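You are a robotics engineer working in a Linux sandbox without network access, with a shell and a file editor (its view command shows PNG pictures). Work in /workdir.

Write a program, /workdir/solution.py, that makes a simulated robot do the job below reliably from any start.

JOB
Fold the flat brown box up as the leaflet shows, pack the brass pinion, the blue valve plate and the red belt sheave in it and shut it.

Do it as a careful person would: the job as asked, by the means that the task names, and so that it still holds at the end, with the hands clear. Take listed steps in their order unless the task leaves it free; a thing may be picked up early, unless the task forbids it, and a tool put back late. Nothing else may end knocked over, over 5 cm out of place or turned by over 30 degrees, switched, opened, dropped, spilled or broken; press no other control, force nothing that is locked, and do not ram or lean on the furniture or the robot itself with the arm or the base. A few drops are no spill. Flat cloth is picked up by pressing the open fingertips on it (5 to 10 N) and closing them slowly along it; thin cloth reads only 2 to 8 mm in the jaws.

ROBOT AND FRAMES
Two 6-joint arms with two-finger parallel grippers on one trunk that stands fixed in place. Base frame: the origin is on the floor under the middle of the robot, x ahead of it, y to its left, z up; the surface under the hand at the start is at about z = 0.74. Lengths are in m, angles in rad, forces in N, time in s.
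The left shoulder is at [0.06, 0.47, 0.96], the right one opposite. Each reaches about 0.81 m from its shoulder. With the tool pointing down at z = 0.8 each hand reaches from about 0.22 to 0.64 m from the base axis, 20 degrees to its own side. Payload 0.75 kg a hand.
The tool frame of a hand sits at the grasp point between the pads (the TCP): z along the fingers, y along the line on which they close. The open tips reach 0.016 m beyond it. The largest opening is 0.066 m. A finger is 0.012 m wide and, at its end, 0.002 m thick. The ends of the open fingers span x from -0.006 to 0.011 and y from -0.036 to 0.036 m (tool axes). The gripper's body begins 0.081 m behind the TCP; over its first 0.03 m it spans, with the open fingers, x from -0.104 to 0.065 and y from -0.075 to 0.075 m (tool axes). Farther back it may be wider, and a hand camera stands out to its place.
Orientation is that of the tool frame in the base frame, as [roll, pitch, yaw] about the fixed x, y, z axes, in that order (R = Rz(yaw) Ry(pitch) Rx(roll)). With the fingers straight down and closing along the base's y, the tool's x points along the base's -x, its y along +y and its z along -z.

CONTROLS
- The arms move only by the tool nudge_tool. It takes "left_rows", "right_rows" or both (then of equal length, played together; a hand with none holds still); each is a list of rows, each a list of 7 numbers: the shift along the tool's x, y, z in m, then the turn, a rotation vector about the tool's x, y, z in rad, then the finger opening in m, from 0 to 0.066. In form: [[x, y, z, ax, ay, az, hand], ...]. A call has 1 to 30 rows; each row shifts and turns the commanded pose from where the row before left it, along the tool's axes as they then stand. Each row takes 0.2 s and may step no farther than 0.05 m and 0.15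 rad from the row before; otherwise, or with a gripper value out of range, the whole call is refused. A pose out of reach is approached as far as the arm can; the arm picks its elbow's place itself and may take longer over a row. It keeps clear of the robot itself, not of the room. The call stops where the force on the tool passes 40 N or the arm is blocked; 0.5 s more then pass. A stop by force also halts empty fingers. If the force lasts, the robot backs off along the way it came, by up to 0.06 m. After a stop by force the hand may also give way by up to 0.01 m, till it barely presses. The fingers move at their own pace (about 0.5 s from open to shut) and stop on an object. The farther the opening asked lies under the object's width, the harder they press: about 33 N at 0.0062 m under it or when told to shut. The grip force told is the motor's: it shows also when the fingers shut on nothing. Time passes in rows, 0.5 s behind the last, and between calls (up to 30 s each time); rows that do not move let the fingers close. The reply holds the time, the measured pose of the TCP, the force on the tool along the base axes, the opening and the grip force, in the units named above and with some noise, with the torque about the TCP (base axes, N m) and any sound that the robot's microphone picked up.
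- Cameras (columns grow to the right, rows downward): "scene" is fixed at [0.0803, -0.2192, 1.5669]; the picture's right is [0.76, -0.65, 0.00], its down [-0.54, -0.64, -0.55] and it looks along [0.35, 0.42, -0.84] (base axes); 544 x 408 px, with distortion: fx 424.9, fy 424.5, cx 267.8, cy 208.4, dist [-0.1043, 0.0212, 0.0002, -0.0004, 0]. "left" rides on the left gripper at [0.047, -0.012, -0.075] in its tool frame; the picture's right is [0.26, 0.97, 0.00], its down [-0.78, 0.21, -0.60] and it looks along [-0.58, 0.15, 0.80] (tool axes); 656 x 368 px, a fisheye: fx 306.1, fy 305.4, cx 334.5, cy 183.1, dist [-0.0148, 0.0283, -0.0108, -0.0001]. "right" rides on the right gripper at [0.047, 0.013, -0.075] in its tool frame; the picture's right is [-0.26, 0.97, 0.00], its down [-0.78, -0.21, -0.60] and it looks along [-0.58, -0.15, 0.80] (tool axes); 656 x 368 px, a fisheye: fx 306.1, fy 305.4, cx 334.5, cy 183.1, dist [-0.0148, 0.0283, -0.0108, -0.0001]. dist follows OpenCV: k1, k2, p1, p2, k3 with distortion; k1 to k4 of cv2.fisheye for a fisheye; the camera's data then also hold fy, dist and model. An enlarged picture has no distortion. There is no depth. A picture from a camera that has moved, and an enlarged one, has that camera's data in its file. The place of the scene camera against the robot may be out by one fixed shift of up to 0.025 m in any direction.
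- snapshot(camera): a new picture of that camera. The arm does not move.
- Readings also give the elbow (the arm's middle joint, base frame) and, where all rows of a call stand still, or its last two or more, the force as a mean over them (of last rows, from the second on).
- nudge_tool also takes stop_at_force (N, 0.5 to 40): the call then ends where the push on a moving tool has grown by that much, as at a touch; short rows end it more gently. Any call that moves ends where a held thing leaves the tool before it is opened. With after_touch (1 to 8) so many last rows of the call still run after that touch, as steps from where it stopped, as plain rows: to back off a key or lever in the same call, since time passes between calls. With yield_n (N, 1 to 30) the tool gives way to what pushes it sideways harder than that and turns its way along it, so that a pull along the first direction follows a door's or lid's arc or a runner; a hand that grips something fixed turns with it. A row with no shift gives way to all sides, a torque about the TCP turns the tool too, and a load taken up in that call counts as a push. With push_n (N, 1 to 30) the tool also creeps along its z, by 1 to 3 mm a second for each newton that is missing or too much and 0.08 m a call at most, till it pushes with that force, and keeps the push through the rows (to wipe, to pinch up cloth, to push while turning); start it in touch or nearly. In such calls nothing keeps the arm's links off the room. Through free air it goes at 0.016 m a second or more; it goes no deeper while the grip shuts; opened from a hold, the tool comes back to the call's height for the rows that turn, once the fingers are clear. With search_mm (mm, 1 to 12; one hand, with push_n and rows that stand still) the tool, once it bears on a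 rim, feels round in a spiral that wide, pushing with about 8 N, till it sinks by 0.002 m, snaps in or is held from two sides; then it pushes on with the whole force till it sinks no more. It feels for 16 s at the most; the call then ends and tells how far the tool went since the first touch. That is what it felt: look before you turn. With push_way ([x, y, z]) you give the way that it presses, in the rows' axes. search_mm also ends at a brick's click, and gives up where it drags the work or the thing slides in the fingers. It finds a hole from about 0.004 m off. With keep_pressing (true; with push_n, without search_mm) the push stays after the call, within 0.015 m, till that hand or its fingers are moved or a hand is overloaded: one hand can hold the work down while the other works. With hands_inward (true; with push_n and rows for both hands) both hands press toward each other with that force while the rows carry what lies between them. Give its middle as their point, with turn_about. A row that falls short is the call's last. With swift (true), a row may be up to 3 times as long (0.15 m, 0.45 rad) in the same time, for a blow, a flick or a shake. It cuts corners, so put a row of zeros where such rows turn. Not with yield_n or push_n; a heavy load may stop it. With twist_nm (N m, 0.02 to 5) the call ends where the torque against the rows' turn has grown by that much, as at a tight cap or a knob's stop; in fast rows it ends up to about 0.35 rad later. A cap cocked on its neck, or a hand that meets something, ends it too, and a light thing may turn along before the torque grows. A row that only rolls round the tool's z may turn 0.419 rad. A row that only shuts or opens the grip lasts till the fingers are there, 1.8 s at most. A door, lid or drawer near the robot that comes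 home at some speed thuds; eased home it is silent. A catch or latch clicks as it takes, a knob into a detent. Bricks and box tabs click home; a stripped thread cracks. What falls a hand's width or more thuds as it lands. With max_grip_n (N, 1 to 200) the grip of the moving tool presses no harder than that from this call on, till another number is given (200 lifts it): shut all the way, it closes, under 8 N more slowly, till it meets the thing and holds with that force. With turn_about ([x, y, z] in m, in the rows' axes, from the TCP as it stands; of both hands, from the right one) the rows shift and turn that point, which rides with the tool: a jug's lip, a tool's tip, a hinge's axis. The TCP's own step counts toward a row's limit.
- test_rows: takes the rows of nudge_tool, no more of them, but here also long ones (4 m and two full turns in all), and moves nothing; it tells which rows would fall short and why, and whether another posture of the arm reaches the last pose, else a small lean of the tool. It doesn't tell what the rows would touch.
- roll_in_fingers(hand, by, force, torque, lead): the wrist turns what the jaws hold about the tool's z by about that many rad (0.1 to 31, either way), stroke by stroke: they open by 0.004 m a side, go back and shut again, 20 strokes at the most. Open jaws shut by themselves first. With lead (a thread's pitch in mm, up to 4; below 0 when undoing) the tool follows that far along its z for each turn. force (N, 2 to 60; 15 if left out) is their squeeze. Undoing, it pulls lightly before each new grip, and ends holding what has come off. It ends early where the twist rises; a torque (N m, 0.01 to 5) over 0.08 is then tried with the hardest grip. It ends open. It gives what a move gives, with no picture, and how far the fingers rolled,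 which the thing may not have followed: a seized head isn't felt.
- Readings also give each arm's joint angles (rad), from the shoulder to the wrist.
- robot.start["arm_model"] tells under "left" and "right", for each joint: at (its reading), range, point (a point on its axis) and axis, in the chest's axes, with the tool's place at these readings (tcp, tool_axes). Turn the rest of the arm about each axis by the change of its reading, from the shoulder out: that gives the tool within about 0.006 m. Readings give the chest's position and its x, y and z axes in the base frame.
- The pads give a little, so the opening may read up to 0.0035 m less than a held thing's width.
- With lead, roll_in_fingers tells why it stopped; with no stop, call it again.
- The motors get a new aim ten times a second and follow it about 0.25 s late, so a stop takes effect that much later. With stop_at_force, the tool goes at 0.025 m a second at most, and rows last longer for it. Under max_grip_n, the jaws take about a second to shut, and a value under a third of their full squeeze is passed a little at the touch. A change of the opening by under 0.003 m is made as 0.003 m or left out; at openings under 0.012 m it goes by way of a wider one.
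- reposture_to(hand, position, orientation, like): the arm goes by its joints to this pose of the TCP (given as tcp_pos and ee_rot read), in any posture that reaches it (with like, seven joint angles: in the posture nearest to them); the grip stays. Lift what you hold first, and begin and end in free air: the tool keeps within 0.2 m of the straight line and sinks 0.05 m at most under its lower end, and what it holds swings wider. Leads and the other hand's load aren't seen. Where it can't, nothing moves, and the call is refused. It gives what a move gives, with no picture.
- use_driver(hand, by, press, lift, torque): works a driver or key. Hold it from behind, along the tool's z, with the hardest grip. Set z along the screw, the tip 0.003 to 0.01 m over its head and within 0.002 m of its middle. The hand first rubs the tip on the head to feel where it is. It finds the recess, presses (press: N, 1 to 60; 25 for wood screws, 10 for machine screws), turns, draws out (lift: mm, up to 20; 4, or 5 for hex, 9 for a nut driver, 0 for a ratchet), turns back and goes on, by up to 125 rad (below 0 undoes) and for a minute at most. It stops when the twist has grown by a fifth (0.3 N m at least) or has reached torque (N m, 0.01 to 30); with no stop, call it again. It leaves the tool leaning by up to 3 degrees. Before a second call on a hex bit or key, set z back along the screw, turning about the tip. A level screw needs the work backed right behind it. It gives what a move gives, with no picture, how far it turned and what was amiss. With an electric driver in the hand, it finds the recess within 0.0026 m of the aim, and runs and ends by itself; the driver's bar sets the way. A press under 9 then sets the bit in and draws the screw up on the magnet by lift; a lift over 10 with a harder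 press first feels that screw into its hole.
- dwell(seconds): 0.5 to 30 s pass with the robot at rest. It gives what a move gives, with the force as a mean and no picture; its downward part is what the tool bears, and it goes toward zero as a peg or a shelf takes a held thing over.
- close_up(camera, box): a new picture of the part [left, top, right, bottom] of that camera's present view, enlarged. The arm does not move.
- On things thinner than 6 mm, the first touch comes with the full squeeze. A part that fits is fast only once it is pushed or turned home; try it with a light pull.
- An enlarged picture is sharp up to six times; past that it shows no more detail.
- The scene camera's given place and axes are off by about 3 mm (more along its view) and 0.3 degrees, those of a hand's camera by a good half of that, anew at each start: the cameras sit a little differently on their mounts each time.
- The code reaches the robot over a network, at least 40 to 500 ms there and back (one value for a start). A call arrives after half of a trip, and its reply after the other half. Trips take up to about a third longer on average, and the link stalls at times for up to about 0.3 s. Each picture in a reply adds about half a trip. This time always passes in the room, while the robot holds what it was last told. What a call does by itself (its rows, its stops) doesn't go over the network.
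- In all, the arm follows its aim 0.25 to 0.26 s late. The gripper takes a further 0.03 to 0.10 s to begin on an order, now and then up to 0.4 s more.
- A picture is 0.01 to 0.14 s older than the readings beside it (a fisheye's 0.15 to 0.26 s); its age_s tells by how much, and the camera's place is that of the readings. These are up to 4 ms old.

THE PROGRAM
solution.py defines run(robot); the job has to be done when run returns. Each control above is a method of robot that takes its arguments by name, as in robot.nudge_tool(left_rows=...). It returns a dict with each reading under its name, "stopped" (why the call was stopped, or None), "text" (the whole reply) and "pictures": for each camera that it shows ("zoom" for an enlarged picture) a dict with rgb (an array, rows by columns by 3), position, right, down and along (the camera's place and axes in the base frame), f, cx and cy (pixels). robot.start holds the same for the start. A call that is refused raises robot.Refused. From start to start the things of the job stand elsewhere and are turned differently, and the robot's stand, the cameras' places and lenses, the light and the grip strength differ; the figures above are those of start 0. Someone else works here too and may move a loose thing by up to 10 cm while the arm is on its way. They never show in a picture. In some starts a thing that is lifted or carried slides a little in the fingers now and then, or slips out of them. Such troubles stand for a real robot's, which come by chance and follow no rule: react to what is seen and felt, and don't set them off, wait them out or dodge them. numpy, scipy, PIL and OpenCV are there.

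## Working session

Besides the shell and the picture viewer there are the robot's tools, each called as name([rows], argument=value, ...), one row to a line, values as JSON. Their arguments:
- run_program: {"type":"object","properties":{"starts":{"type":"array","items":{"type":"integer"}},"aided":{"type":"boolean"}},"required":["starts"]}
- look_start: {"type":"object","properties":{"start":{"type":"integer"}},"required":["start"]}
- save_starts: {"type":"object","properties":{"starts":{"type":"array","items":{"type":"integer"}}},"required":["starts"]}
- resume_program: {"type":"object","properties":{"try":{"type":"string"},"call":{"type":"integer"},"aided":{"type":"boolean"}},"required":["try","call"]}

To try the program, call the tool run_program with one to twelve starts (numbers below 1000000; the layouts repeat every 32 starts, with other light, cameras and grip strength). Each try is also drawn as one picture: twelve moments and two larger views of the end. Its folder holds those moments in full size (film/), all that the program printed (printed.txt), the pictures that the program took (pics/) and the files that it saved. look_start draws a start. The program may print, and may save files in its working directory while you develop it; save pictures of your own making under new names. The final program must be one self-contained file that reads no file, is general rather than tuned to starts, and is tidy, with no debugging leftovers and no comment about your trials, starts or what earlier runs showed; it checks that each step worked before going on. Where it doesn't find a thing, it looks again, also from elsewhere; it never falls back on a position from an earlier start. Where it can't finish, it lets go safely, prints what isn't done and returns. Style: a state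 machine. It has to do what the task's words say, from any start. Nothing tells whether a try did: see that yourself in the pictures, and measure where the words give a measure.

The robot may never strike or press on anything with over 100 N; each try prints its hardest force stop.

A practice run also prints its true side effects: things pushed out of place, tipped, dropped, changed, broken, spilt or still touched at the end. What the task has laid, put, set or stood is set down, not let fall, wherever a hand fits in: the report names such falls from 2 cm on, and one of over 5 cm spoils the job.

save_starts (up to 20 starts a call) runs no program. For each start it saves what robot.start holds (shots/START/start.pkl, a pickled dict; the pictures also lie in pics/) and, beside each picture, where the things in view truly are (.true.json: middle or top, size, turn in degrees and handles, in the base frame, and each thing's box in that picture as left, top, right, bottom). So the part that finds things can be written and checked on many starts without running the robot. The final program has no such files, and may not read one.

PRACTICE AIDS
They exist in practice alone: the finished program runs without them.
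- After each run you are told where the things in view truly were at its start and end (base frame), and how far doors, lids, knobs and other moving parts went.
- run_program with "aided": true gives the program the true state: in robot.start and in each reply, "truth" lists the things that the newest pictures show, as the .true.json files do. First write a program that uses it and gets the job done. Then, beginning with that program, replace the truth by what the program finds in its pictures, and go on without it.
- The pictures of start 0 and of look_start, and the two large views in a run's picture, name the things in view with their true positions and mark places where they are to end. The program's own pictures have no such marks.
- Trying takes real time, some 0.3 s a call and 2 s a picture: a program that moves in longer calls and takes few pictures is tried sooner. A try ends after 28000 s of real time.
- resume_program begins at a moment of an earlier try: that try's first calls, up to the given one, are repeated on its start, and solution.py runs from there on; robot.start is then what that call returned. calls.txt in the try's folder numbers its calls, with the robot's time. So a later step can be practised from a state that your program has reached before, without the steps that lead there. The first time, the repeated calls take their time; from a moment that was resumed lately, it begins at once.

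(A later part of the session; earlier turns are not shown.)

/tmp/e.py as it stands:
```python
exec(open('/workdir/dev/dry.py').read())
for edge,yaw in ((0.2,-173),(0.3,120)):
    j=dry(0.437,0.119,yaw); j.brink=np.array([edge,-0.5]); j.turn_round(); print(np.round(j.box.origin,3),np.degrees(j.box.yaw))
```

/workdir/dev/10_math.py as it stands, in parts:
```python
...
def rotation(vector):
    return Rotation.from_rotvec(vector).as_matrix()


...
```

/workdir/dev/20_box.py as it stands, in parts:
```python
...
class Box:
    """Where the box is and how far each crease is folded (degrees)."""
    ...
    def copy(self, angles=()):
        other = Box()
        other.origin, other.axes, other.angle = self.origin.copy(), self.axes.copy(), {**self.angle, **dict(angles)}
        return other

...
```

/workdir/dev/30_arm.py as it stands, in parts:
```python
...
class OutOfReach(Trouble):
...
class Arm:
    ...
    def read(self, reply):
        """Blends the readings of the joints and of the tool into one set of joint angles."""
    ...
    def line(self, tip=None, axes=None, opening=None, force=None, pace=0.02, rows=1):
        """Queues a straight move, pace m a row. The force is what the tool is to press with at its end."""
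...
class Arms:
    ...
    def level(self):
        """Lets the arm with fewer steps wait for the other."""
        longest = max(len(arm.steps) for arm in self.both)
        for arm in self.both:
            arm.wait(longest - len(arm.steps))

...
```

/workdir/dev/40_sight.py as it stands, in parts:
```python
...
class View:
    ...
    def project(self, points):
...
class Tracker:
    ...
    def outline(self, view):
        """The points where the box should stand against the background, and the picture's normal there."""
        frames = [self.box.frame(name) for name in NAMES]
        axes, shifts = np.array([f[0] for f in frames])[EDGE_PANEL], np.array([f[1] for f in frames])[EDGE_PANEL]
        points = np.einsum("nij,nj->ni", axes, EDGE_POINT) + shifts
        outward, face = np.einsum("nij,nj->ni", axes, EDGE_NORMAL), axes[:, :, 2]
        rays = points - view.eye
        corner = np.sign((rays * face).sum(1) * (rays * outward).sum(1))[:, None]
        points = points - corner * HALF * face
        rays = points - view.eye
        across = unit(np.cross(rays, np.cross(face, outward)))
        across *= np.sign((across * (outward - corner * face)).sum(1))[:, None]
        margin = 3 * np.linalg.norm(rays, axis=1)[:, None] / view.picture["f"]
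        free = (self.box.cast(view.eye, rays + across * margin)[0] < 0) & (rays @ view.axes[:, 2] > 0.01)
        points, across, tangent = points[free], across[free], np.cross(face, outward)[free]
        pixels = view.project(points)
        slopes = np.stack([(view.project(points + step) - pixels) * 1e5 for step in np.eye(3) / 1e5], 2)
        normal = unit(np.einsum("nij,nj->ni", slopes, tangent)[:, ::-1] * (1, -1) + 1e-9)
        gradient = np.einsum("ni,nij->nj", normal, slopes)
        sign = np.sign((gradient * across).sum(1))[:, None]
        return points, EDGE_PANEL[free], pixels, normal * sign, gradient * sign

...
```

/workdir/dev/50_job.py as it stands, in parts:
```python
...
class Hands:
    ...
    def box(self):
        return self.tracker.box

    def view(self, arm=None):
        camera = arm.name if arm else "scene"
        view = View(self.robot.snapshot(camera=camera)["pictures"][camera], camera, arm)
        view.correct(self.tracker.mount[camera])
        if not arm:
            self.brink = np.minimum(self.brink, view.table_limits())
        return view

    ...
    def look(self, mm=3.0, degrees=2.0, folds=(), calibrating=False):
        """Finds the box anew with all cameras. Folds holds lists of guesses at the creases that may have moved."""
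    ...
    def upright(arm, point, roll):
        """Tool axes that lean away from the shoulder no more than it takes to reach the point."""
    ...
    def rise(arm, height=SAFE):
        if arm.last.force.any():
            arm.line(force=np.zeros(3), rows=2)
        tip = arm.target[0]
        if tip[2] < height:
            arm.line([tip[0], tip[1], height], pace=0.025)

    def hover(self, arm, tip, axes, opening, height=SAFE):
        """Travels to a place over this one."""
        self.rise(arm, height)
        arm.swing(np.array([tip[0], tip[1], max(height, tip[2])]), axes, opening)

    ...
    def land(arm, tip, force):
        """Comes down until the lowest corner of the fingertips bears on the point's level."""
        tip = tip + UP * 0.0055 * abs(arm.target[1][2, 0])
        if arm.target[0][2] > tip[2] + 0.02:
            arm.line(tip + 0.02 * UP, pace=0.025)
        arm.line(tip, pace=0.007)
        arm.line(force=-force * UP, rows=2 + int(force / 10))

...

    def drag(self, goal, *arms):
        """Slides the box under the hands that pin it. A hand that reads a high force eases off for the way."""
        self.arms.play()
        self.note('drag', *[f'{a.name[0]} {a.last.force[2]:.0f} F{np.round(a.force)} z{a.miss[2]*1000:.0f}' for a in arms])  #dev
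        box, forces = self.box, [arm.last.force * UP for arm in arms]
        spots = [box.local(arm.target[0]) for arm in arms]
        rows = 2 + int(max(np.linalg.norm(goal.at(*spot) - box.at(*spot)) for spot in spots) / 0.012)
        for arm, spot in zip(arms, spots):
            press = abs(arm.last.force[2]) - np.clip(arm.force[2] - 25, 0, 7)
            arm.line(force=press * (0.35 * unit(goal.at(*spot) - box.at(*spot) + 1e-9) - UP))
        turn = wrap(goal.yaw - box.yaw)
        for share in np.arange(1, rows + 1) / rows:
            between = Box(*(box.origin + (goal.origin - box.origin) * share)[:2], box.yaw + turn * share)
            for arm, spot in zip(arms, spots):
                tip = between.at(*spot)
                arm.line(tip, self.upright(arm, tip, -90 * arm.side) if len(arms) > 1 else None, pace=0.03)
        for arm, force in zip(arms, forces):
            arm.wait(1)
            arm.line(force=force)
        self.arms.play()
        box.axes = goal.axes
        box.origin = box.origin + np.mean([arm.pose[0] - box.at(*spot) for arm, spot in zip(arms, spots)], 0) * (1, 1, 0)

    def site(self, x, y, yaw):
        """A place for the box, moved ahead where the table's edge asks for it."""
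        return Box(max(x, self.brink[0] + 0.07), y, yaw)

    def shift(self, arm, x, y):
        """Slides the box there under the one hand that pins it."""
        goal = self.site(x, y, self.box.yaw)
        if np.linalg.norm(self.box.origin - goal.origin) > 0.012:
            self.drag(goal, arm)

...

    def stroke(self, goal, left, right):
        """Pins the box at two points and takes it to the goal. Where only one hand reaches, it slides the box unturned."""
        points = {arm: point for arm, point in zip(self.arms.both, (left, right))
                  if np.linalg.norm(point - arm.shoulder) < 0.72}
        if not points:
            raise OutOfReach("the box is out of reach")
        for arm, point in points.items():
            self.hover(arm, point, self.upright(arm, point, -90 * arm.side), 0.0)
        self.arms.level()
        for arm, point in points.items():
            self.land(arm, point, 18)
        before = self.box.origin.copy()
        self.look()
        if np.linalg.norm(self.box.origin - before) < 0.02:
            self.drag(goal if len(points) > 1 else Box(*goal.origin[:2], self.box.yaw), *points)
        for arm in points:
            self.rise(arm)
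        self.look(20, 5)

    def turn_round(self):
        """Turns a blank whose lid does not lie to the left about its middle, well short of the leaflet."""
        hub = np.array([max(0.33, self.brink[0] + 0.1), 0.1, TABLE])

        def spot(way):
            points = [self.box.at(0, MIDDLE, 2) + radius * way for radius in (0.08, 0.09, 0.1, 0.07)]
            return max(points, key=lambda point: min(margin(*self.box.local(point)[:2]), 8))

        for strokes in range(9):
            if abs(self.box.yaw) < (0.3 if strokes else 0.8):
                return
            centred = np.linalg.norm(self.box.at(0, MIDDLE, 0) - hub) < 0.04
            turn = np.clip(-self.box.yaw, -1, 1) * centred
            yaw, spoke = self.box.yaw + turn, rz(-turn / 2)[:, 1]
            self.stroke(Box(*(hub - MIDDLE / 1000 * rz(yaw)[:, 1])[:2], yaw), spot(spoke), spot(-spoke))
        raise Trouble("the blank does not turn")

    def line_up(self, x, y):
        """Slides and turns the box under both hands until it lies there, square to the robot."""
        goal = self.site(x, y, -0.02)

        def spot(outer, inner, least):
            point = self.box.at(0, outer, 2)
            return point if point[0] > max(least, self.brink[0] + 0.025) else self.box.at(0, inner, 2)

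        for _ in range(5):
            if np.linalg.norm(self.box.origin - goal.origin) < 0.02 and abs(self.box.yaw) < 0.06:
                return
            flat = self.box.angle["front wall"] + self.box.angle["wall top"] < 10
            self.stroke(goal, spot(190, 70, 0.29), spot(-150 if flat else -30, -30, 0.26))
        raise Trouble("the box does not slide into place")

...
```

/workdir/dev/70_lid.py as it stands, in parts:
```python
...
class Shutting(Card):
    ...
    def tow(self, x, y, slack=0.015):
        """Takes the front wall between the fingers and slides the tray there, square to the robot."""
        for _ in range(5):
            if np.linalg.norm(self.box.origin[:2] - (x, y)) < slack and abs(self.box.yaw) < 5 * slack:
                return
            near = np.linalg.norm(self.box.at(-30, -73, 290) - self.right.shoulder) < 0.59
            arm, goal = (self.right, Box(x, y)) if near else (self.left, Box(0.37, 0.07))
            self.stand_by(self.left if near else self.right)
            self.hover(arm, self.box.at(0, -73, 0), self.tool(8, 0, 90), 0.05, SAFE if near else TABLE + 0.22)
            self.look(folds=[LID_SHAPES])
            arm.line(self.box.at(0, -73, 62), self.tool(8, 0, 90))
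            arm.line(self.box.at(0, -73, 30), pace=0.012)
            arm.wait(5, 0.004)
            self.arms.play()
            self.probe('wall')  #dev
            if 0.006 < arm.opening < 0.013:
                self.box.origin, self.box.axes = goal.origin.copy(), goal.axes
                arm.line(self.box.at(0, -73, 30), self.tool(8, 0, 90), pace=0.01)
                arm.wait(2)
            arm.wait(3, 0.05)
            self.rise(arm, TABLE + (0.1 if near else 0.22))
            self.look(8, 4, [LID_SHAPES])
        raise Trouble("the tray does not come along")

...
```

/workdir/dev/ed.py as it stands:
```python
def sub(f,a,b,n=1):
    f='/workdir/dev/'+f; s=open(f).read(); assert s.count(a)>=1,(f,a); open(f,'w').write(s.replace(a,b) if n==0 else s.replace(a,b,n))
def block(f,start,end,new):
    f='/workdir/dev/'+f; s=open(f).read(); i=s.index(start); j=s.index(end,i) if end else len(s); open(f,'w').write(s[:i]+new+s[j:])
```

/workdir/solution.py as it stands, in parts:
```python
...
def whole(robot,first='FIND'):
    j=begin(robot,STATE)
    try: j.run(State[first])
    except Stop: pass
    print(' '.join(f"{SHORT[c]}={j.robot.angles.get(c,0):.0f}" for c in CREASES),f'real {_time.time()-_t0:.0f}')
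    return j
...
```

View /tmp/m.png

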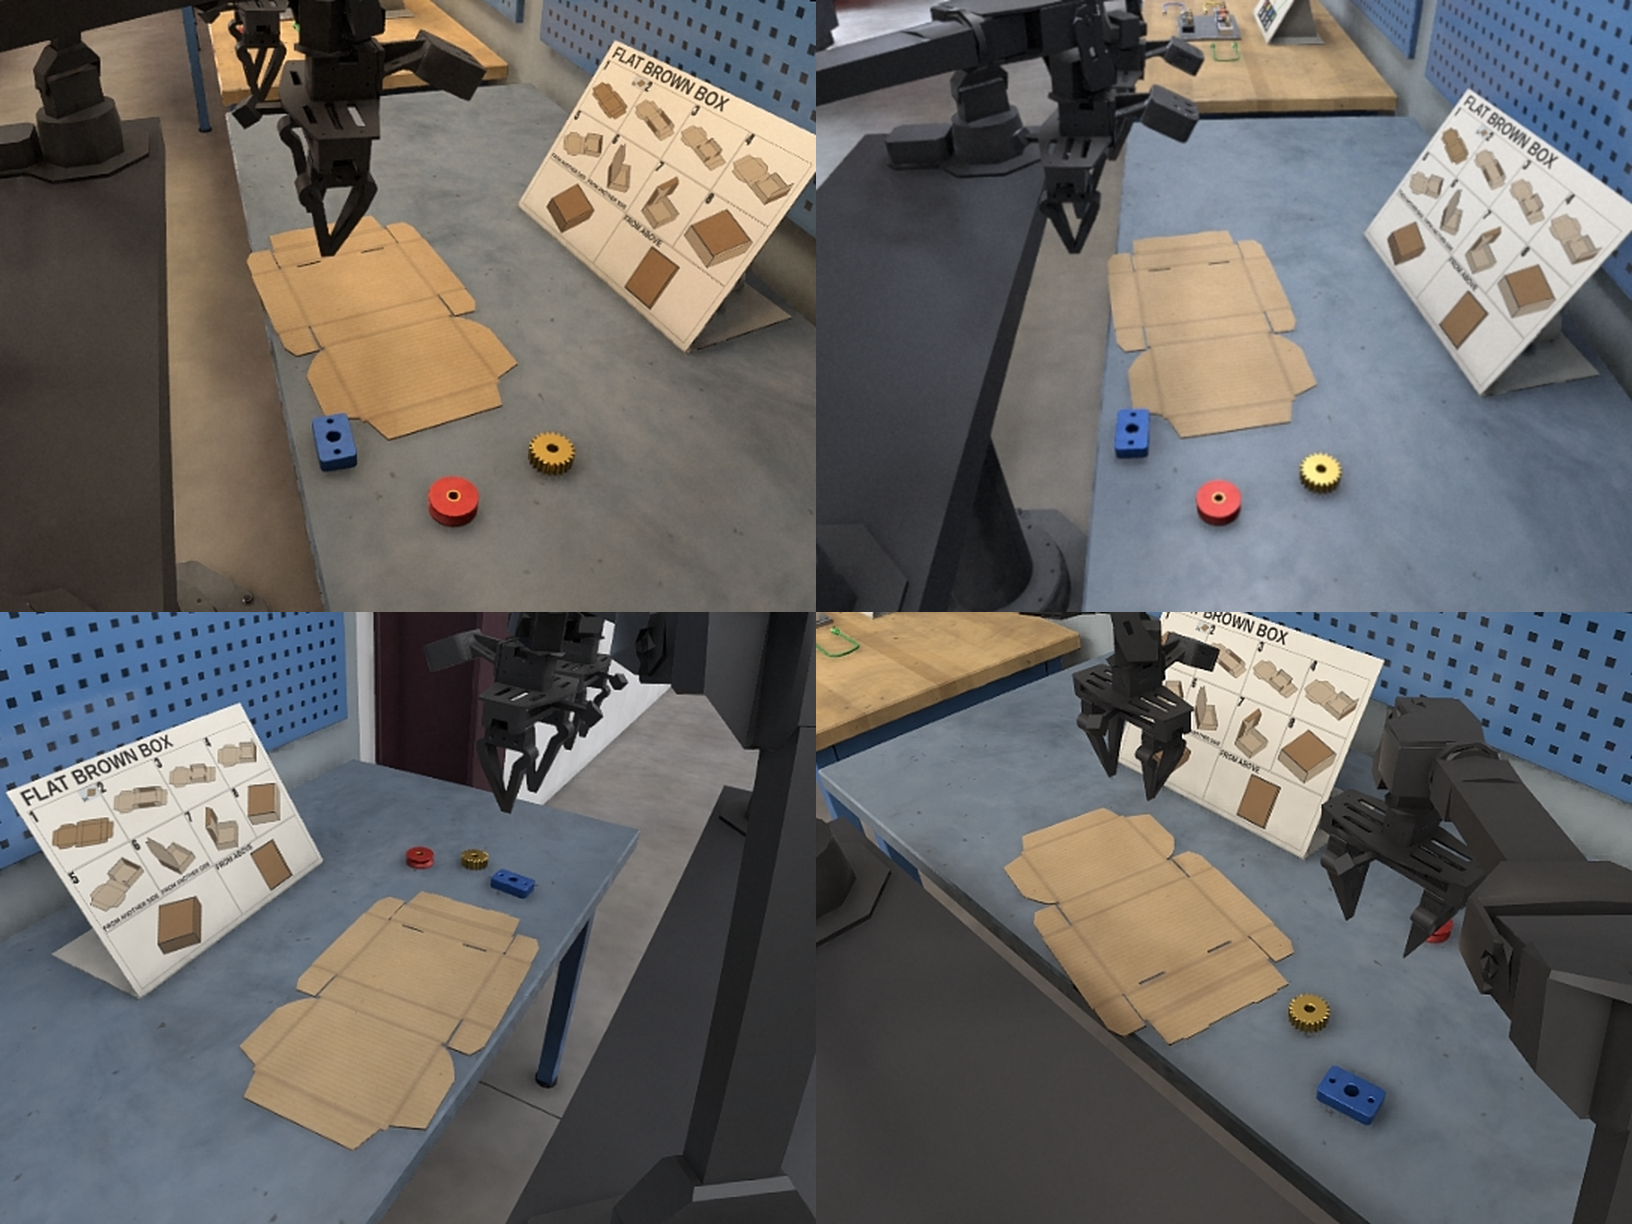

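```bash
cd /workdir && cat > /tmp/ed1.py <<'E'
exec(open('dev/ed.py').read())
sub('50_job.py','''    def drag(self, goal, *arms):
''','''    def drag(self, goal, arms, posture=None):
''')
sub('50_job.py','''arm.line(tip, self.upright(arm, tip, -90 * arm.side) if len(arms) > 1 else None, pace=0.03)''','''arm.line(tip, posture(arm, tip) if posture else None, pace=0.03)''')
sub('50_job.py','self.drag(goal, arm)','self.drag(goal, [arm])')
block('50_job.py','    def stroke(','    def turn_round(','''    def stroke(self, goal, left, right):
        """Pins the box at two points and takes it to the goal. If only one hand reaches, it slides the box unturned."""
        splay = np.interp(np.linalg.norm(left - right), (0.16, 0.22), (0.2, 0))
        points = {arm: point for arm, point in zip(self.arms.both, (left, right))
                  if np.linalg.norm(point - arm.shoulder) < 0.72}

        def posture(arm, point):
            return rotation([-arm.side * splay, 0, 0]) @ self.upright(arm, point, -90 * arm.side)

        if not points:
            raise OutOfReach("the box is out of reach")
        for arm, point in points.items():
            self.hover(arm, point, posture(arm, point), 0.0)
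        self.arms.level()
        for arm, point in points.items():
            self.land(arm, point, 18)
        before = self.box.origin.copy()
        self.look()
        if np.linalg.norm(self.box.origin - before) < 0.02:
            if len(points) > 1:
                self.drag(goal, list(points), posture)
            else:
                self.drag(Box(*goal.origin[:2], self.box.yaw), list(points))
        for arm in points:
            self.rise(arm)
        self.look(20, 5)

''')
sub('40_sight.py','''        margin = 3 * np''','''        step = 3 * np''')
sub('40_sight.py','rays + across * margin','rays + across * step')
sub('40_sight.py','''(view.project(points + step) - pixels) * 1e5 for step in np.eye(3) / 1e5''','''(view.project(points + nudge) - pixels) * 1e5 for nudge in np.eye(3) / 1e5''')
sub('70_lid.py','''        for _ in range(5):
            if np.linalg.norm(self.box.origin[:2] - (x, y)) < slack and abs(self.box.yaw) < 5 * slack:''','''        site = self.site(x, y, 0.0)
        for _ in range(5):
            if np.linalg.norm(self.box.origin - site.origin) < slack and abs(self.box.yaw) < 5 * slack:''')
sub('70_lid.py','(self.right, Box(x, y)) if near else (self.left, Box(0.37, 0.07))','(self.right, site) if near else (self.left, self.site(0.37, 0.07, 0.0))')
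E
python3 /tmp/ed1.py && grep -n "drag(" dev/*.py && python3 /tmp/e.py | cut -c1-230
```

```text
dev/50_job.py:132:    def drag(self, goal, arms, posture=None):
dev/50_job.py:163:            self.drag(goal, [arm])
dev/50_job.py:194:                self.drag(goal, list(points), posture)
dev/50_job.py:196:                self.drag(Box(*goal.origin[:2], self.box.yaw), list(points))
stroke/turn_round            n= 18 gap=57@5 l: body 78 IW@14 q3 1.19 q5 0.79 dq 0.09 x 0.37..0.54 q456 [-0.2  0.8 -1.3] | r: body 65 L@14 q3 1.23 q5 0.71 dq 0.10 x 0.36..0.54 q456 [0.2 0.7 1.4]
drag/stroke                  n= 15 gap=54@12 l: body 78 IW@0 q3 1.50 q5 0.50 dq 0.05 x 0.26..0.54 q456 [-0.3  0.5 -1.2] | r: body 65 L@0 q3 1.25 q5 0.71 dq 0.02 x 0.26..0.54 q456 [0.1 0.8 1.4]
stroke/turn_round            n=  6 gap=54@0 l: body 80 nFE@0 q3 2.01 q5 0.50 dq 0.06 x 0.26..0.43 q456 [-0.2  0.7 -1.3] | r: body 78 L@0 q3 1.26 q5 0.81 dq 0.04 x 0.26..0.44 q456 [0.1 1.  1.5]
stroke/turn_round            n= 12 gap=53@1 l: body 83 nFE@8 q3 1.84 q5 0.61 dq 0.14 x 0.29..0.47 q456 [-0.2  0.6 -1.3] | r: body 83 L@8 q3 1.29 q5 0.83 dq 0.04 x 0.22..0.40 q456 [0.1 0.8 1.5]
drag/stroke                  n= 12 gap=50@5 l: body 83 nFE@0 q3 1.87 q5 0.48 dq 0.03 x 0.22..0.47 q456 [-0.2  0.5 -1.3] | r: body 71 L@9 q3 1.24 q5 0.76 dq 0.05 x 0.22..0.48 q456 [0.1 0.8 1.4]
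stroke/turn_round            n=  6 gap=60@5 l: body 84 nS@0 q3 2.07 q5 0.48 dq 0.06 x 0.22..0.40 q456 [-0.2  0.7 -1.4] | r: body 74 table@0 q3 1.21 q5 0.76 dq 0.04 x 0.30..0.48 q456 [0.1 0.9 1.5]
stroke/turn_round            n= 13 gap=44@1 l: body 82 table@9 q3 1.86 q5 0.59 dq 0.08 x 0.29..0.47 q456 [-0.3  0.6 -1.3] | r: body 83 table@9 q3 1.21 q5 0.81 dq 0.07 x 0.22..0.41 q456 [0.1 0.8 1.5]
drag/stroke                  n= 11 gap=51@0 l: body 81 nS@8 q3 1.89 q5 0.45 dq 0.04 x 0.22..0.47 q456 [-0.3  0.4 -1.2] | r: body 68 table@8 q3 1.28 q5 0.68 dq 0.04 x 0.22..0.47 q456 [0.2 0.7 1.4]
stroke/turn_round            n=  6 gap=60@5 l: body 81 nW@0 q3 2.09 q5 0.45 dq 0.06 x 0.22..0.40 q456 [-0.2  0.7 -1.3] | r: body 68 fS@0 q3 1.26 q5 0.68 dq 0.04 x 0.29..0.47 q456 [0.2 0.8 1.4]
stroke/turn_round            n= 13 gap=43@1 l: body 79 nW@9 q3 1.86 q5 0.59 dq 0.08 x 0.29..0.47 q456 [-0.3  0.6 -1.3] | r: body 80 fS@9 q3 1.26 q5 0.81 dq 0.08 x 0.22..0.41 q456 [0.1 0.8 1.5]
drag/stroke                  n= 11 gap=51@0 l: body 79 nW@1 q3 1.89 q5 0.45 dq 0.04 x 0.22..0.47 q456 [-0.3  0.4 -1.2] | r: body 68 fS@8 q3 1.28 q5 0.68 dq 0.03 x 0.22..0.47 q456 [0.2 0.7 1.4]
stroke/turn_round            n=  6 gap=60@5 l: body 81 L@0 q3 2.09 q5 0.45 dq 0.06 x 0.22..0.40 q456 [-0.2  0.7 -1.3] | r: body 65 FW@0 q3 1.26 q5 0.68 dq 0.04 x 0.29..0.47 q456 [0.2 0.8 1.4]
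[0.329 0.037 0.741] -1.1126614607530336
stroke/turn_round            n= 17 gap=65@7 l: body 80 fS@13 q3 1.26 q5 0.56 dq 0.13 x 0.27..0.45 q456 [-0.3  0.6 -1.3] | r: body 59 table@13 q3 1.24 q5 0.61 dq 0.10 x 0.34..0.51 q456 [0.2 0.6 1.4]
drag/stroke                  n= 12 gap=64@3 l: body 78 fFE@9 q3 1.63 q5 0.56 dq 0.06 x 0.27..0.53 q456 [-0.2  0.7 -1.3] | r: body 59 table@0 q3 1.26 q5 0.61 dq 0.04 x 0.28..0.51 q456 [0.2 0.7 1.4]
stroke/turn_round            n=  6 gap=68@0 l: body 81 table@0 q3 1.60 q5 0.74 dq 0.05 x 0.36..0.53 q456 [-0.2  0.9 -1.4] | r: body 70 table@0 q3 1.26 q5 0.70 dq 0.04 x 0.28..0.47 q456 [0.2 0.9 1.4]
stroke/turn_round            n= 13 gap=60@1 l: body 84 fW@9 q3 1.60 q5 0.58 dq 0.17 x 0.28..0.47 q456 [-0.2  0.6 -1.3] | r: body 52 table@9 q3 1.21 q5 0.53 dq 0.10 x 0.32..0.52 q456 [0.2 0.5 1.4]
drag/stroke                  n= 12 gap=72@8 l: body 84 fW@0 q3 1.61 q5 0.58 dq 0.06 x 0.28..0.53 q456 [-0.2  0.8 -1.4] | r: body 52 table@0 q3 1.22 q5 0.53 dq 0.05 x 0.28..0.52 q456 [0.1 0.7 1.4]
stroke/turn_round            n=  6 gap=73@0 l: body 82 fW@0 q3 1.58 q5 0.76 dq 0.05 x 0.37..0.53 q456 [-0.2  0.9 -1.4] | r: body 70 FW@0 q3 1.22 q5 0.74 dq 0.04 x 0.28..0.47 q456 [0.1 0.9 1.5]
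[0.406 0.037 0.741] 5.408440973835345
```

```bash
cd /workdir && dev/mk <<'E'
PROBE=['in']
def run(robot): whole(robot)
E
python3 -c "import ast;ast.parse(open('/workdir/solution.py').read())"
```

```text
(no output)
```

run_program(starts=[25,57,89,121,153,53], aided=true)

```text
start 25: the program ran to its end; ended at 747 s after 390 calls; force stops 0; side effects: none; picture: runs/106_start25/film.png
truly, at the start (base frame, m): flat brown box middle [0.437, 0.119, 0.741], turned -173.0 degrees; brass pinion middle [0.566, -0.262, 0.749], turned 81.0 degrees; flat brown box inside top [0.437, 0.117, 0.743], turned -173.0 degrees; blue valve plate middle [0.346, -0.183, 0.749], turned -91.0 degrees; red belt sheave middle [0.445, -0.294, 0.749], turned 108.0 degrees; flat brown box right side middle [0.324, 0.105, 0.741], turned to 0.0 degrees (shut 90.0, open 0.0); flat brown box right front ear middle [0.311, 0.206, 0.741], turned to -0.0 degrees (shut 90.0, open 0.0); flat brown box right back ear middle [0.336, 0.007, 0.741], turned to 0.0 degrees (shut 90.0, open 0.0); flat brown box front wall middle [0.425, 0.217, 0.741], turned to -0.0 degrees (shut 90.0, open 0.0); flat brown box wall top middle [0.422, 0.243, 0.741], turned to -0.0 degrees (shut 90.0, open 0.0); flat brown box back wall middle [0.45, 0.02, 0.741], turned to -0.0 degrees (shut 90.0, open 0.0); flat brown box right lid wing middle [0.358, -0.089, 0.741], turned to 0.0 degrees (shut 90.0, open 0.0); flat brown box lid flap middle [0.472, -0.162, 0.741], turned to 0.0 degrees (shut 90.0, open 0.0); flat brown box inner wall middle [0.418, 0.268, 0.741], turned to 0.0 degrees (shut 90.0, open 0.0); flat brown box lid middle [0.461, -0.073, 0.741], turned to 0.0 degrees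 (shut 90.0, open 0.0); flat brown box left side middle [0.55, 0.133, 0.741], turned to 0.0 degrees (shut 90.0, open 0.0)
truly, at the end (base frame, m): flat brown box middle [0.397, -0.014, 0.741], turned 0.0 degrees; flat brown box wall top middle [0.397, -0.088, 0.786], turned to 90.8 degrees (shut 90.0, open 0.0); flat brown box front wall middle [0.397, -0.091, 0.764], turned to 89.3 degrees (shut 90.0, open 0.0); flat brown box inner wall middle [0.397, -0.084, 0.764], turned to 88.3 degrees (shut 90.0, open 0.0); flat brown box lid flap middle [0.397, -0.079, 0.767], turned to 86.2 degrees (shut 90.0, open 0.0); flat brown box lid middle [0.397, -0.007, 0.786], turned to 93.3 degrees (shut 90.0, open 0.0); flat brown box left lid wing middle [0.311, -0.01, 0.769], turned to 95.9 degrees (shut 90.0, open 0.0); flat brown box left side middle [0.305, -0.014, 0.764], turned to 90.1 degrees (shut 90.0, open 0.0); flat brown box right side middle [0.487, -0.014, 0.764], turned to 91.6 degrees (shut 90.0, open 0.0); flat brown box back wall middle [0.396, 0.064, 0.764], turned to 87.3 degrees (shut 90.0, open 0.0); flat brown box left back ear middle [0.33, 0.059, 0.764], turned to 89.4 degrees (shut 90.0, open 0.0)
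truly, parts that move: flat brown box right side turns from 90 (shut) to 0 (open) degrees: 0 at the start, 0 to 151.1 on the way, 91.6 at the end; flat brown box right front ear turns from 90 (shut) to 0 (open) degrees: -0 at the start, -44.2 to 134.2 on the way, 89.6 at the end; flat brown box right back ear turns from 90 (shut) to 0 (open) degrees: 0 at the start, -44.1 to 125.8 on the way, 89.5 at the end; flat brown box front wall turns from 90 (shut) to 0 (open) degrees: -0 at the start, -0 to 89.9 on the way, 89.3 at the end; flat brown box wall top turns from 90 (shut) to 0 (open) degrees: -0 at the start, -0.1 to 97.7 on the way, 90.8 at the end; flat brown box back wall turns from 90 (shut) to 0 (open) degrees: -0 at the start, -0.2 to 90.6 on the way, 87.3 at the end; flat brown box right lid wing turns from 90 (shut) to 0 (open) degrees: 0 at the start, 0 to 165.7 on the way, 95.4 at the end; flat brown box lid flap turns from 90 (shut) to 0 (open) degrees: 0 at the start, 0 to 105.3 on the way, 86.2 at the end
Trying to turn the blank round: the blank does not turn
The box is folded, packed and shut.
fS=92 nS=90 fFE=90 nFE=90 fBE=90 nBE=89 FW=89 WT=91 IW=88 BW=87 L=93 fW=95 nW=96 FL=86 real 885

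start 57: the program ran to its end; ended at 766 s after 405 calls; force stops 0; side effects: none; picture: runs/106_start57/film.png
truly, at the start (base frame, m): flat brown box middle [0.437, 0.119, 0.741], turned -173.0 degrees; brass pinion middle [0.566, -0.262, 0.749], turned 81.0 degrees; flat brown box inside top [0.437, 0.117, 0.743], turned -173.0 degrees; blue valve plate middle [0.346, -0.183, 0.749], turned -91.0 degrees; red belt sheave middle [0.445, -0.294, 0.749], turned 108.0 degrees; flat brown box right side middle [0.324, 0.105, 0.741], turned to 0.0 degrees (shut 90.0, open 0.0); flat brown box right front ear middle [0.311, 0.206, 0.741], turned to -0.0 degrees (shut 90.0, open 0.0); flat brown box right back ear middle [0.336, 0.007, 0.741], turned to 0.0 degrees (shut 90.0, open 0.0); flat brown box front wall middle [0.425, 0.217, 0.741], turned to -0.0 degrees (shut 90.0, open 0.0); flat brown box back wall middle [0.45, 0.02, 0.741], turned to -0.0 degrees (shut 90.0, open 0.0); flat brown box right lid wing middle [0.358, -0.089, 0.741], turned to 0.0 degrees (shut 90.0, open 0.0); flat brown box wall top middle [0.422, 0.243, 0.741], turned to -0.0 degrees (shut 90.0, open 0.0); flat brown box inner wall middle [0.418, 0.268, 0.741], turned to 0.0 degrees (shut 90.0, open 0.0); flat brown box lid flap middle [0.472, -0.162, 0.741], turned to 0.0 degrees (shut 90.0, open 0.0); flat brown box lid middle [0.461, -0.073, 0.741], turned to 0.0 degrees (shut 90.0, open 0.0); flat brown box left side middle [0.55, 0.133, 0.741], turned to 0.0 degrees (shut 90.0, open 0.0)
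truly, at the end (base frame, m): flat brown box wall top middle [0.399, -0.09, 0.786], turned to 90.7 degrees (shut 90.0, open 0.0); flat brown box front wall middle [0.399, -0.093, 0.764], turned to 89.3 degrees (shut 90.0, open 0.0); flat brown box inner wall middle [0.4, -0.086, 0.764], turned to 88.4 degrees (shut 90.0, open 0.0); flat brown box lid flap middle [0.4, -0.081, 0.764], turned to 85.7 degrees (shut 90.0, open 0.0); flat brown box lid middle [0.401, -0.009, 0.784], turned to 94.0 degrees (shut 90.0, open 0.0); flat brown box left side middle [0.31, -0.014, 0.764], turned to 90.7 degrees (shut 90.0, open 0.0); flat brown box right lid wing middle [0.486, -0.013, 0.767], turned to 97.6 degrees (shut 90.0, open 0.0); flat brown box right side middle [0.493, -0.018, 0.764], turned to 89.4 degrees (shut 90.0, open 0.0); flat brown box back wall middle [0.402, 0.062, 0.764], turned to 87.7 degrees (shut 90.0, open 0.0)
truly, parts that move: flat brown box right side turns from 90 (shut) to 0 (open) degrees: 0 at the start, 0 to 150.9 on the way, 89.4 at the end; flat brown box right front ear turns from 90 (shut) to 0 (open) degrees: -0 at the start, -43.7 to 134.9 on the way, 89.6 at the end; flat brown box right back ear turns from 90 (shut) to 0 (open) degrees: 0 at the start, -43.7 to 131.5 on the way, 94.7 at the end; flat brown box front wall turns from 90 (shut) to 0 (open) degrees: -0 at the start, -0 to 89.9 on the way, 89.3 at the end; flat brown box back wall turns from 90 (shut) to 0 (open) degrees: -0 at the start, -0.3 to 90.6 on the way, 87.7 at the end; flat brown box right lid wing turns from 90 (shut) to 0 (open) degrees: 0 at the start, 0 to 171.9 on the way, 97.6 at the end; flat brown box wall top turns from 90 (shut) to 0 (open) degrees: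 -0 at the start, -0.1 to 91 on the way, 90.7 at the end; flat brown box inner wall turns from 90 (shut) to 0 (open) degrees: 0 at the start, 0 to 109.8 on the way, 88.4 at the end
Trying to turn in the front ears: the front ears do not turn in
The box is folded, packed and shut.
fS=89 nS=91 fFE=90 nFE=90 fBE=95 nBE=91 FW=89 WT=91 IW=88 BW=88 L=94 fW=98 nW=94 FL=86 real 894

start 89: the program ran to its end; ended at 720 s after 381 calls; force stops 0; side effects: none; picture: runs/106_start89/film.png
truly, at the start (base frame, m): flat brown box middle [0.437, 0.119, 0.741], turned -173.0 degrees; brass pinion middle [0.566, -0.262, 0.749], turned 81.0 degrees; flat brown box inside top [0.437, 0.117, 0.743], turned -173.0 degrees; blue valve plate middle [0.346, -0.183, 0.749], turned -91.0 degrees; red belt sheave middle [0.445, -0.294, 0.749], turned 108.0 degrees; flat brown box right lid wing middle [0.358, -0.089, 0.741], turned to 0.0 degrees (shut 90.0, open 0.0); flat brown box lid flap middle [0.472, -0.162, 0.741], turned to 0.0 degrees (shut 90.0, open 0.0); flat brown box lid middle [0.461, -0.073, 0.741], turned to 0.0 degrees (shut 90.0, open 0.0); flat brown box right side middle [0.324, 0.105, 0.741], turned to 0.0 degrees (shut 90.0, open 0.0); flat brown box right back ear middle [0.336, 0.007, 0.741], turned to 0.0 degrees (shut 90.0, open 0.0); flat brown box right front ear middle [0.311, 0.206, 0.741], turned to -0.0 degrees (shut 90.0, open 0.0); flat brown box back wall middle [0.45, 0.02, 0.741], turned to -0.0 degrees (shut 90.0, open 0.0); flat brown box left lid wing middle [0.565, -0.063, 0.741], turned to 0.0 degrees (shut 90.0, open 0.0); flat brown box front wall middle [0.425, 0.217, 0.741], turned to -0.0 degrees (shut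 90.0, open 0.0); flat brown box wall top middle [0.422, 0.243, 0.741], turned to -0.0 degrees (shut 90.0, open 0.0); flat brown box inner wall middle [0.418, 0.268, 0.741], turned to 0.0 degrees (shut 90.0, open 0.0)
truly, at the end (base frame, m): flat brown box wall top middle [0.397, -0.088, 0.787], turned to 86.7 degrees (shut 90.0, open 0.0); flat brown box front wall middle [0.397, -0.091, 0.764], turned to 89.4 degrees (shut 90.0, open 0.0); flat brown box inner wall middle [0.397, -0.084, 0.765], turned to 92.4 degrees (shut 90.0, open 0.0); flat brown box lid flap middle [0.397, -0.079, 0.765], turned to 86.1 degrees (shut 90.0, open 0.0); flat brown box lid middle [0.398, -0.007, 0.785], turned to 93.7 degrees (shut 90.0, open 0.0); flat brown box left side middle [0.306, -0.013, 0.764], turned to 89.3 degrees (shut 90.0, open 0.0); flat brown box right lid wing middle [0.483, -0.01, 0.768], turned to 96.5 degrees (shut 90.0, open 0.0); flat brown box right side middle [0.489, -0.015, 0.764], turned to 91.2 degrees (shut 90.0, open 0.0); flat brown box back wall middle [0.398, 0.063, 0.764], turned to 87.8 degrees (shut 90.0, open 0.0)
truly, parts that move: flat brown box right lid wing turns from 90 (shut) to 0 (open) degrees: 0 at the start, 0 to 167.8 on the way, 96.5 at the end; flat brown box lid flap turns from 90 (shut) to 0 (open) degrees: 0 at the start, 0 to 114.4 on the way, 86.1 at the end; flat brown box lid turns from 90 (shut) to 0 (open) degrees: 0 at the start, -0.1 to 93.7 on the way, 93.7 at the end; flat brown box right side turns from 90 (shut) to 0 (open) degrees: 0 at the start, 0 to 149.3 on the way, 91.2 at the end; flat brown box right back ear turns from 90 (shut) to 0 (open) degrees: 0 at the start, -37.3 to 122.3 on the way, 93.2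 at the end; flat brown box right front ear turns from 90 (shut) to 0 (open) degrees: -0 at the start, -37.3 to 135.4 on the way, 89.6 at the end; flat brown box back wall turns from 90 (shut) to 0 (open) degrees: -0 at the start, -0.1 to 90.6 on the way, 87.8 at the end; flat brown box left lid wing turns from 90 (shut) to 0 (open) degrees: 0 at the start, 0 to 172 on the way, 102 at the end
Trying to turn the blank round: the blank does not turn
The box is folded, packed and shut.
fS=91 nS=89 fFE=90 nFE=90 fBE=93 nBE=90 FW=89 WT=87 IW=92 BW=88 L=94 fW=96 nW=102 FL=86 real 865

start 121: the program ran to its end; ended at 771 s after 397 calls; force stops 0; side effects: none; picture: runs/106_start121/film.png
truly, at the start (base frame, m): flat brown box middle [0.437, 0.119, 0.741], turned -173.0 degrees; brass pinion middle [0.566, -0.261, 0.749], turned 81.0 degrees; flat brown box inside top [0.437, 0.117, 0.743], turned -173.0 degrees; blue valve plate middle [0.346, -0.183, 0.749], turned -91.0 degrees; red belt sheave middle [0.445, -0.293, 0.749], turned 108.0 degrees; flat brown box right side middle [0.324, 0.105, 0.741], turned to 0.0 degrees (shut 90.0, open 0.0); flat brown box right back ear middle [0.336, 0.007, 0.741], turned to 0.0 degrees (shut 90.0, open 0.0); flat brown box right front ear middle [0.311, 0.206, 0.741], turned to -0.0 degrees (shut 90.0, open 0.0); flat brown box back wall middle [0.45, 0.021, 0.741], turned to -0.0 degrees (shut 90.0, open 0.0); flat brown box front wall middle [0.425, 0.218, 0.741], turned to -0.0 degrees (shut 90.0, open 0.0); flat brown box wall top middle [0.421, 0.243, 0.741], turned to -0.0 degrees (shut 90.0, open 0.0); flat brown box inner wall middle [0.418, 0.269, 0.741], turned to 0.0 degrees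 (shut 90.0, open 0.0); flat brown box right lid wing middle [0.358, -0.089, 0.741], turned to 0.0 degrees (shut 90.0, open 0.0); flat brown box lid middle [0.461, -0.073, 0.741], turned to 0.0 degrees (shut 90.0, open 0.0); flat brown box left side middle [0.55, 0.133, 0.741], turned to 0.0 degrees (shut 90.0, open 0.0); flat brown box lid flap middle [0.473, -0.161, 0.741], turned to 0.0 degrees (shut 90.0, open 0.0)
truly, at the end (base frame, m): flat brown box middle [0.396, -0.014, 0.741], turned 0.0 degrees; flat brown box wall top middle [0.396, -0.088, 0.787], turned to 90.6 degrees (shut 90.0, open 0.0); flat brown box front wall middle [0.396, -0.091, 0.764], turned to 89.4 degrees (shut 90.0, open 0.0); flat brown box inner wall middle [0.396, -0.084, 0.764], turned to 88.5 degrees (shut 90.0, open 0.0); flat brown box lid flap middle [0.396, -0.08, 0.764], turned to 85.2 degrees (shut 90.0, open 0.0); flat brown box lid middle [0.396, -0.007, 0.784], turned to 94.5 degrees (shut 90.0, open 0.0); flat brown box left lid wing middle [0.31, -0.009, 0.767], turned to 94.1 degrees (shut 90.0, open 0.0); flat brown box left side middle [0.305, -0.014, 0.764], turned to 90.5 degrees (shut 90.0, open 0.0); flat brown box right side middle [0.487, -0.015, 0.764], turned to 91.0 degrees (shut 90.0, open 0.0); flat brown box back wall middle [0.397, 0.063, 0.764], turned to 87.4 degrees (shut 90.0, open 0.0); flat brown box left back ear middle [0.331, 0.059, 0.764], turned to 89.4 degrees (shut 90.0, open 0.0)
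truly, parts that move: flat brown box right side turns from 90 (shut) to 0 (open) degrees: 0 at the start, 0 to 147.9 on the way, 91 at the end; flat brown box right back ear turns from 90 (shut) to 0 (open) degrees: 0 at the start, -32.2 to 130.9 on the way, 89.4 at the end; flat brown box right front ear turns from 90 (shut) to 0 (open) degrees: -0 at the start, -32.3 to 134.6 on the way, 89.6 at the end; flat brown box back wall turns from 90 (shut) to 0 (open) degrees: -0 at the start, -0.1 to 90.6 on the way, 87.4 at the end; flat brown box front wall turns from 90 (shut) to 0 (open) degrees: -0 at the start, -0 to 89.8 on the way, 89.4 at the end; flat brown box wall top turns from 90 (shut) to 0 (open) degrees: -0 at the start, -0.1 to 97.5 on the way, 90.6 at the end; flat brown box inner wall turns from 90 (shut) to 0 (open) degrees: 0 at the start, 0 to 108.3 on the way, 88.5 at the end; flat brown box right lid wing turns from 90 (shut) to 0 (open) degrees: 0 at the start, 0 to 164.6 on the way, 93.9 at the end
Trying to turn the blank round: the blank does not turn
The box is folded, packed and shut.
fS=91 nS=90 fFE=90 nFE=90 fBE=89 nBE=89 FW=89 WT=91 IW=88 BW=87 L=94 fW=94 nW=94 FL=85 real 912

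start 153: the program ran to its end; ended at 792 s after 354 calls; force stops 0; side effects: none; picture: runs/106_start153/film.png
truly, at the start (base frame, m): flat brown box middle [0.437, 0.119, 0.741], turned -173.0 degrees; brass pinion middle [0.566, -0.262, 0.749], turned 81.0 degrees; flat brown box inside top [0.437, 0.117, 0.743], turned -173.0 degrees; blue valve plate middle [0.346, -0.183, 0.749], turned -91.0 degrees; red belt sheave middle [0.445, -0.294, 0.749], turned 108.0 degrees; flat brown box lid flap middle [0.472, -0.162, 0.741], turned to 0.0 degrees (shut 90.0, open 0.0); flat brown box right side middle [0.324, 0.105, 0.741], turned to 0.0 degrees (shut 90.0, open 0.0); flat brown box right back ear middle [0.336, 0.007, 0.741], turned to 0.0 degrees (shut 90.0, open 0.0); flat brown box right front ear middle [0.311, 0.206, 0.741], turned to -0.0 degrees (shut 90.0, open 0.0); flat brown box lid middle [0.461, -0.073, 0.741], turned to 0.0 degrees (shut 90.0, open 0.0); flat brown box right lid wing middle [0.358, -0.089, 0.741], turned to 0.0 degrees (shut 90.0, open 0.0); flat brown box back wall middle [0.45, 0.02, 0.741], turned to -0.0 degrees (shut 90.0, open 0.0); flat brown box front wall middle [0.425, 0.217, 0.741], turned to -0.0 degrees (shut 90.0, open 0.0); flat brown box wall top middle [0.422, 0.243, 0.741], turned to -0.0 degrees (shut 90.0, open 0.0); flat brown box left lid wing middle [0.565, -0.063, 0.741], turned to 0.0 degrees (shut 90.0, open 0.0); flat brown box inner wall middle [0.418, 0.268, 0.741], turned to 0.0 degrees (shut 90.0, open 0.0)
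truly, at the end (base frame, m): flat brown box wall top middle [0.399, -0.089, 0.787], turned to 87.4 degrees (shut 90.0, open 0.0); flat brown box front wall middle [0.399, -0.092, 0.764], turned to 89.4 degrees (shut 90.0, open 0.0); flat brown box inner wall middle [0.399, -0.085, 0.765], turned to 91.7 degrees (shut 90.0, open 0.0); flat brown box lid middle [0.399, -0.009, 0.783], turned to 95.2 degrees (shut 90.0, open 0.0); flat brown box left side middle [0.308, -0.015, 0.764], turned to 90.4 degrees (shut 90.0, open 0.0); flat brown box right side middle [0.49, -0.016, 0.764], turned to 90.6 degrees (shut 90.0, open 0.0); flat brown box right lid wing middle [0.485, -0.011, 0.766], turned to 94.4 degrees (shut 90.0, open 0.0); flat brown box back wall middle [0.4, 0.062, 0.764], turned to 87.4 degrees (shut 90.0, open 0.0)
truly, parts that move: flat brown box lid flap turns from 90 (shut) to 0 (open) degrees: 0 at the start, 0 to 104.6 on the way, 84.4 at the end; flat brown box right side turns from 90 (shut) to 0 (open) degrees: 0 at the start, 0 to 155.7 on the way, 90.6 at the end; flat brown box right back ear turns from 90 (shut) to 0 (open) degrees: 0 at the start, -60.3 to 121.6 on the way, 90.2 at the end; flat brown box right front ear turns from 90 (shut) to 0 (open) degrees: -0 at the start, -60.4 to 134.5 on the way, 89.6 at the end; flat brown box lid turns from 90 (shut) to 0 (open) degrees: 0 at the start, -0.1 to 95.2 on the way, 95.2 at the end; flat brown box right lid wing turns from 90 (shut) to 0 (open) degrees: 0 at the start, 0 to 168 on the way, 94.4 at the end; flat brown box back wall turns from 90 (shut) to 0 (open) degrees: -0 at the start, -0.1 to 90.6 on the way, 87.4 at the end; flat brown box front wall turns from 90 (shut)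 to 0 (open) degrees: -0 at the start, -0.1 to 89.9 on the way, 89.4 at the end
The box is folded, packed and shut.
fS=91 nS=90 fFE=90 nFE=90 fBE=90 nBE=90 FW=89 WT=87 IW=92 BW=87 L=95 fW=94 nW=94 FL=84 real 892

start 53: the program ran to its end; ended at 652 s after 324 calls; force stops 0; side effects: none; picture: runs/106_start53/film.png
truly, at the start (base frame, m): flat brown box middle [0.391, 0.177, 0.741], turned -13.0 degrees; brass pinion middle [0.413, -0.061, 0.749], turned 31.0 degrees; flat brown box inside top [0.392, 0.178, 0.743], turned -13.0 degrees; blue valve plate middle [0.354, -0.166, 0.749], turned 100.0 degrees; red belt sheave middle [0.648, -0.086, 0.749], turned 0.0 degrees; flat brown box inner wall middle [0.358, 0.03, 0.741], turned to 0.0 degrees (shut 90.0, open 0.0); flat brown box wall top middle [0.364, 0.055, 0.741], turned to -0.0 degrees (shut 90.0, open 0.0); flat brown box left front ear middle [0.258, 0.102, 0.741], turned to -0.0 degrees (shut 90.0, open 0.0); flat brown box right front ear middle [0.48, 0.052, 0.741], turned to -0.0 degrees (shut 90.0, open 0.0); flat brown box front wall middle [0.369, 0.08, 0.741], turned to -0.0 degrees (shut 90.0, open 0.0); flat brown box left side middle [0.28, 0.202, 0.741], turned to 0.0 degrees (shut 90.0, open 0.0); flat brown box left back ear middle [0.302, 0.298, 0.741], turned to 0.0 degrees (shut 90.0, open 0.0); flat brown box back wall middle [0.413, 0.274, 0.741], turned to -0.0 degrees (shut 90.0, open 0.0); flat brown box right side middle [0.503, 0.152, 0.741], turned to 0.0 degrees (shut 90.0, open 0.0); flat brown box right back ear middle [0.524, 0.248, 0.741], turned to 0.0 degrees (shut 90.0, open 0.0); flat brown box left lid wing middle [0.333, 0.391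, 0.741], turned to 0.0 degrees (shut 90.0, open 0.0)
truly, at the end (base frame, m): flat brown box middle [0.395, -0.017, 0.741], turned -1.0 degrees; flat brown box wall top middle [0.394, -0.091, 0.787], turned to 87.3 degrees (shut 90.0, open 0.0); flat brown box front wall middle [0.394, -0.094, 0.764], turned to 89.3 degrees (shut 90.0, open 0.0); flat brown box lid flap middle [0.394, -0.083, 0.769], turned to 88.6 degrees (shut 90.0, open 0.0); flat brown box inner wall middle [0.394, -0.087, 0.765], turned to 91.8 degrees (shut 90.0, open 0.0); flat brown box lid middle [0.395, -0.011, 0.787], turned to 91.2 degrees (shut 90.0, open 0.0); flat brown box left lid wing middle [0.309, -0.013, 0.77], turned to 93.7 degrees (shut 90.0, open 0.0); flat brown box left side middle [0.303, -0.016, 0.764], turned to 89.0 degrees (shut 90.0, open 0.0); flat brown box right side middle [0.487, -0.018, 0.764], turned to 89.0 degrees (shut 90.0, open 0.0); flat brown box back wall middle [0.396, 0.06, 0.764], turned to 88.5 degrees (shut 90.0, open 0.0); flat brown box left back ear middle [0.329, 0.057, 0.764], turned to 89.4 degrees (shut 90.0, open 0.0); leaflet middle [0.737, 0.347, 0.873], turned -89.0 degrees
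truly, parts that move: flat brown box inner wall turns from 90 (shut) to 0 (open) degrees: 0 at the start, 0 to 100 on the way, 91.8 at the end; flat brown box wall top turns from 90 (shut) to 0 (open) degrees: -0 at the start, -0.1 to 96.9 on the way, 87.3 at the end; flat brown box left front ear turns from 90 (shut) to 0 (open) degrees: -0 at the start, -30.1 to 140 on the way, 89.6 at the end; flat brown box right front ear turns from 90 (shut) to 0 (open) degrees: -0 at the start, -32.2 to 135.4 on the way, 89.6 at the end; flat brown box front wall turns from 90 (shut) to 0 (open) degrees: -0 at the start, -0 to 90 on the way, 89.3 at the end; flat brown box left side turns from 90 (shut) to 0 (open) degrees: 0 at the start, 0 to 147.2 on the way, 89 at the end; flat brown box left back ear turns from 90 (shut) to 0 (open) degrees: 0 at the start, -30.1 to 136 on the way, 89.4 at the end; flat brown box back wall turns from 90 (shut) to 0 (open) degrees: -0 at the start, -0.1 to 90.6 on the way, 88.5 at the end
Trying to put the parts aside: a move was cut short: right hand out of reach, approached as far as the arm can: row 21 (row 21: the arm can't take that pose from this pos
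The box is folded, packed and shut.
fS=89 nS=89 fFE=90 nFE=90 fBE=91 nBE=89 FW=89 WT=87 IW=92 BW=88 L=91 fW=94 nW=94 FL=89 real 760
```

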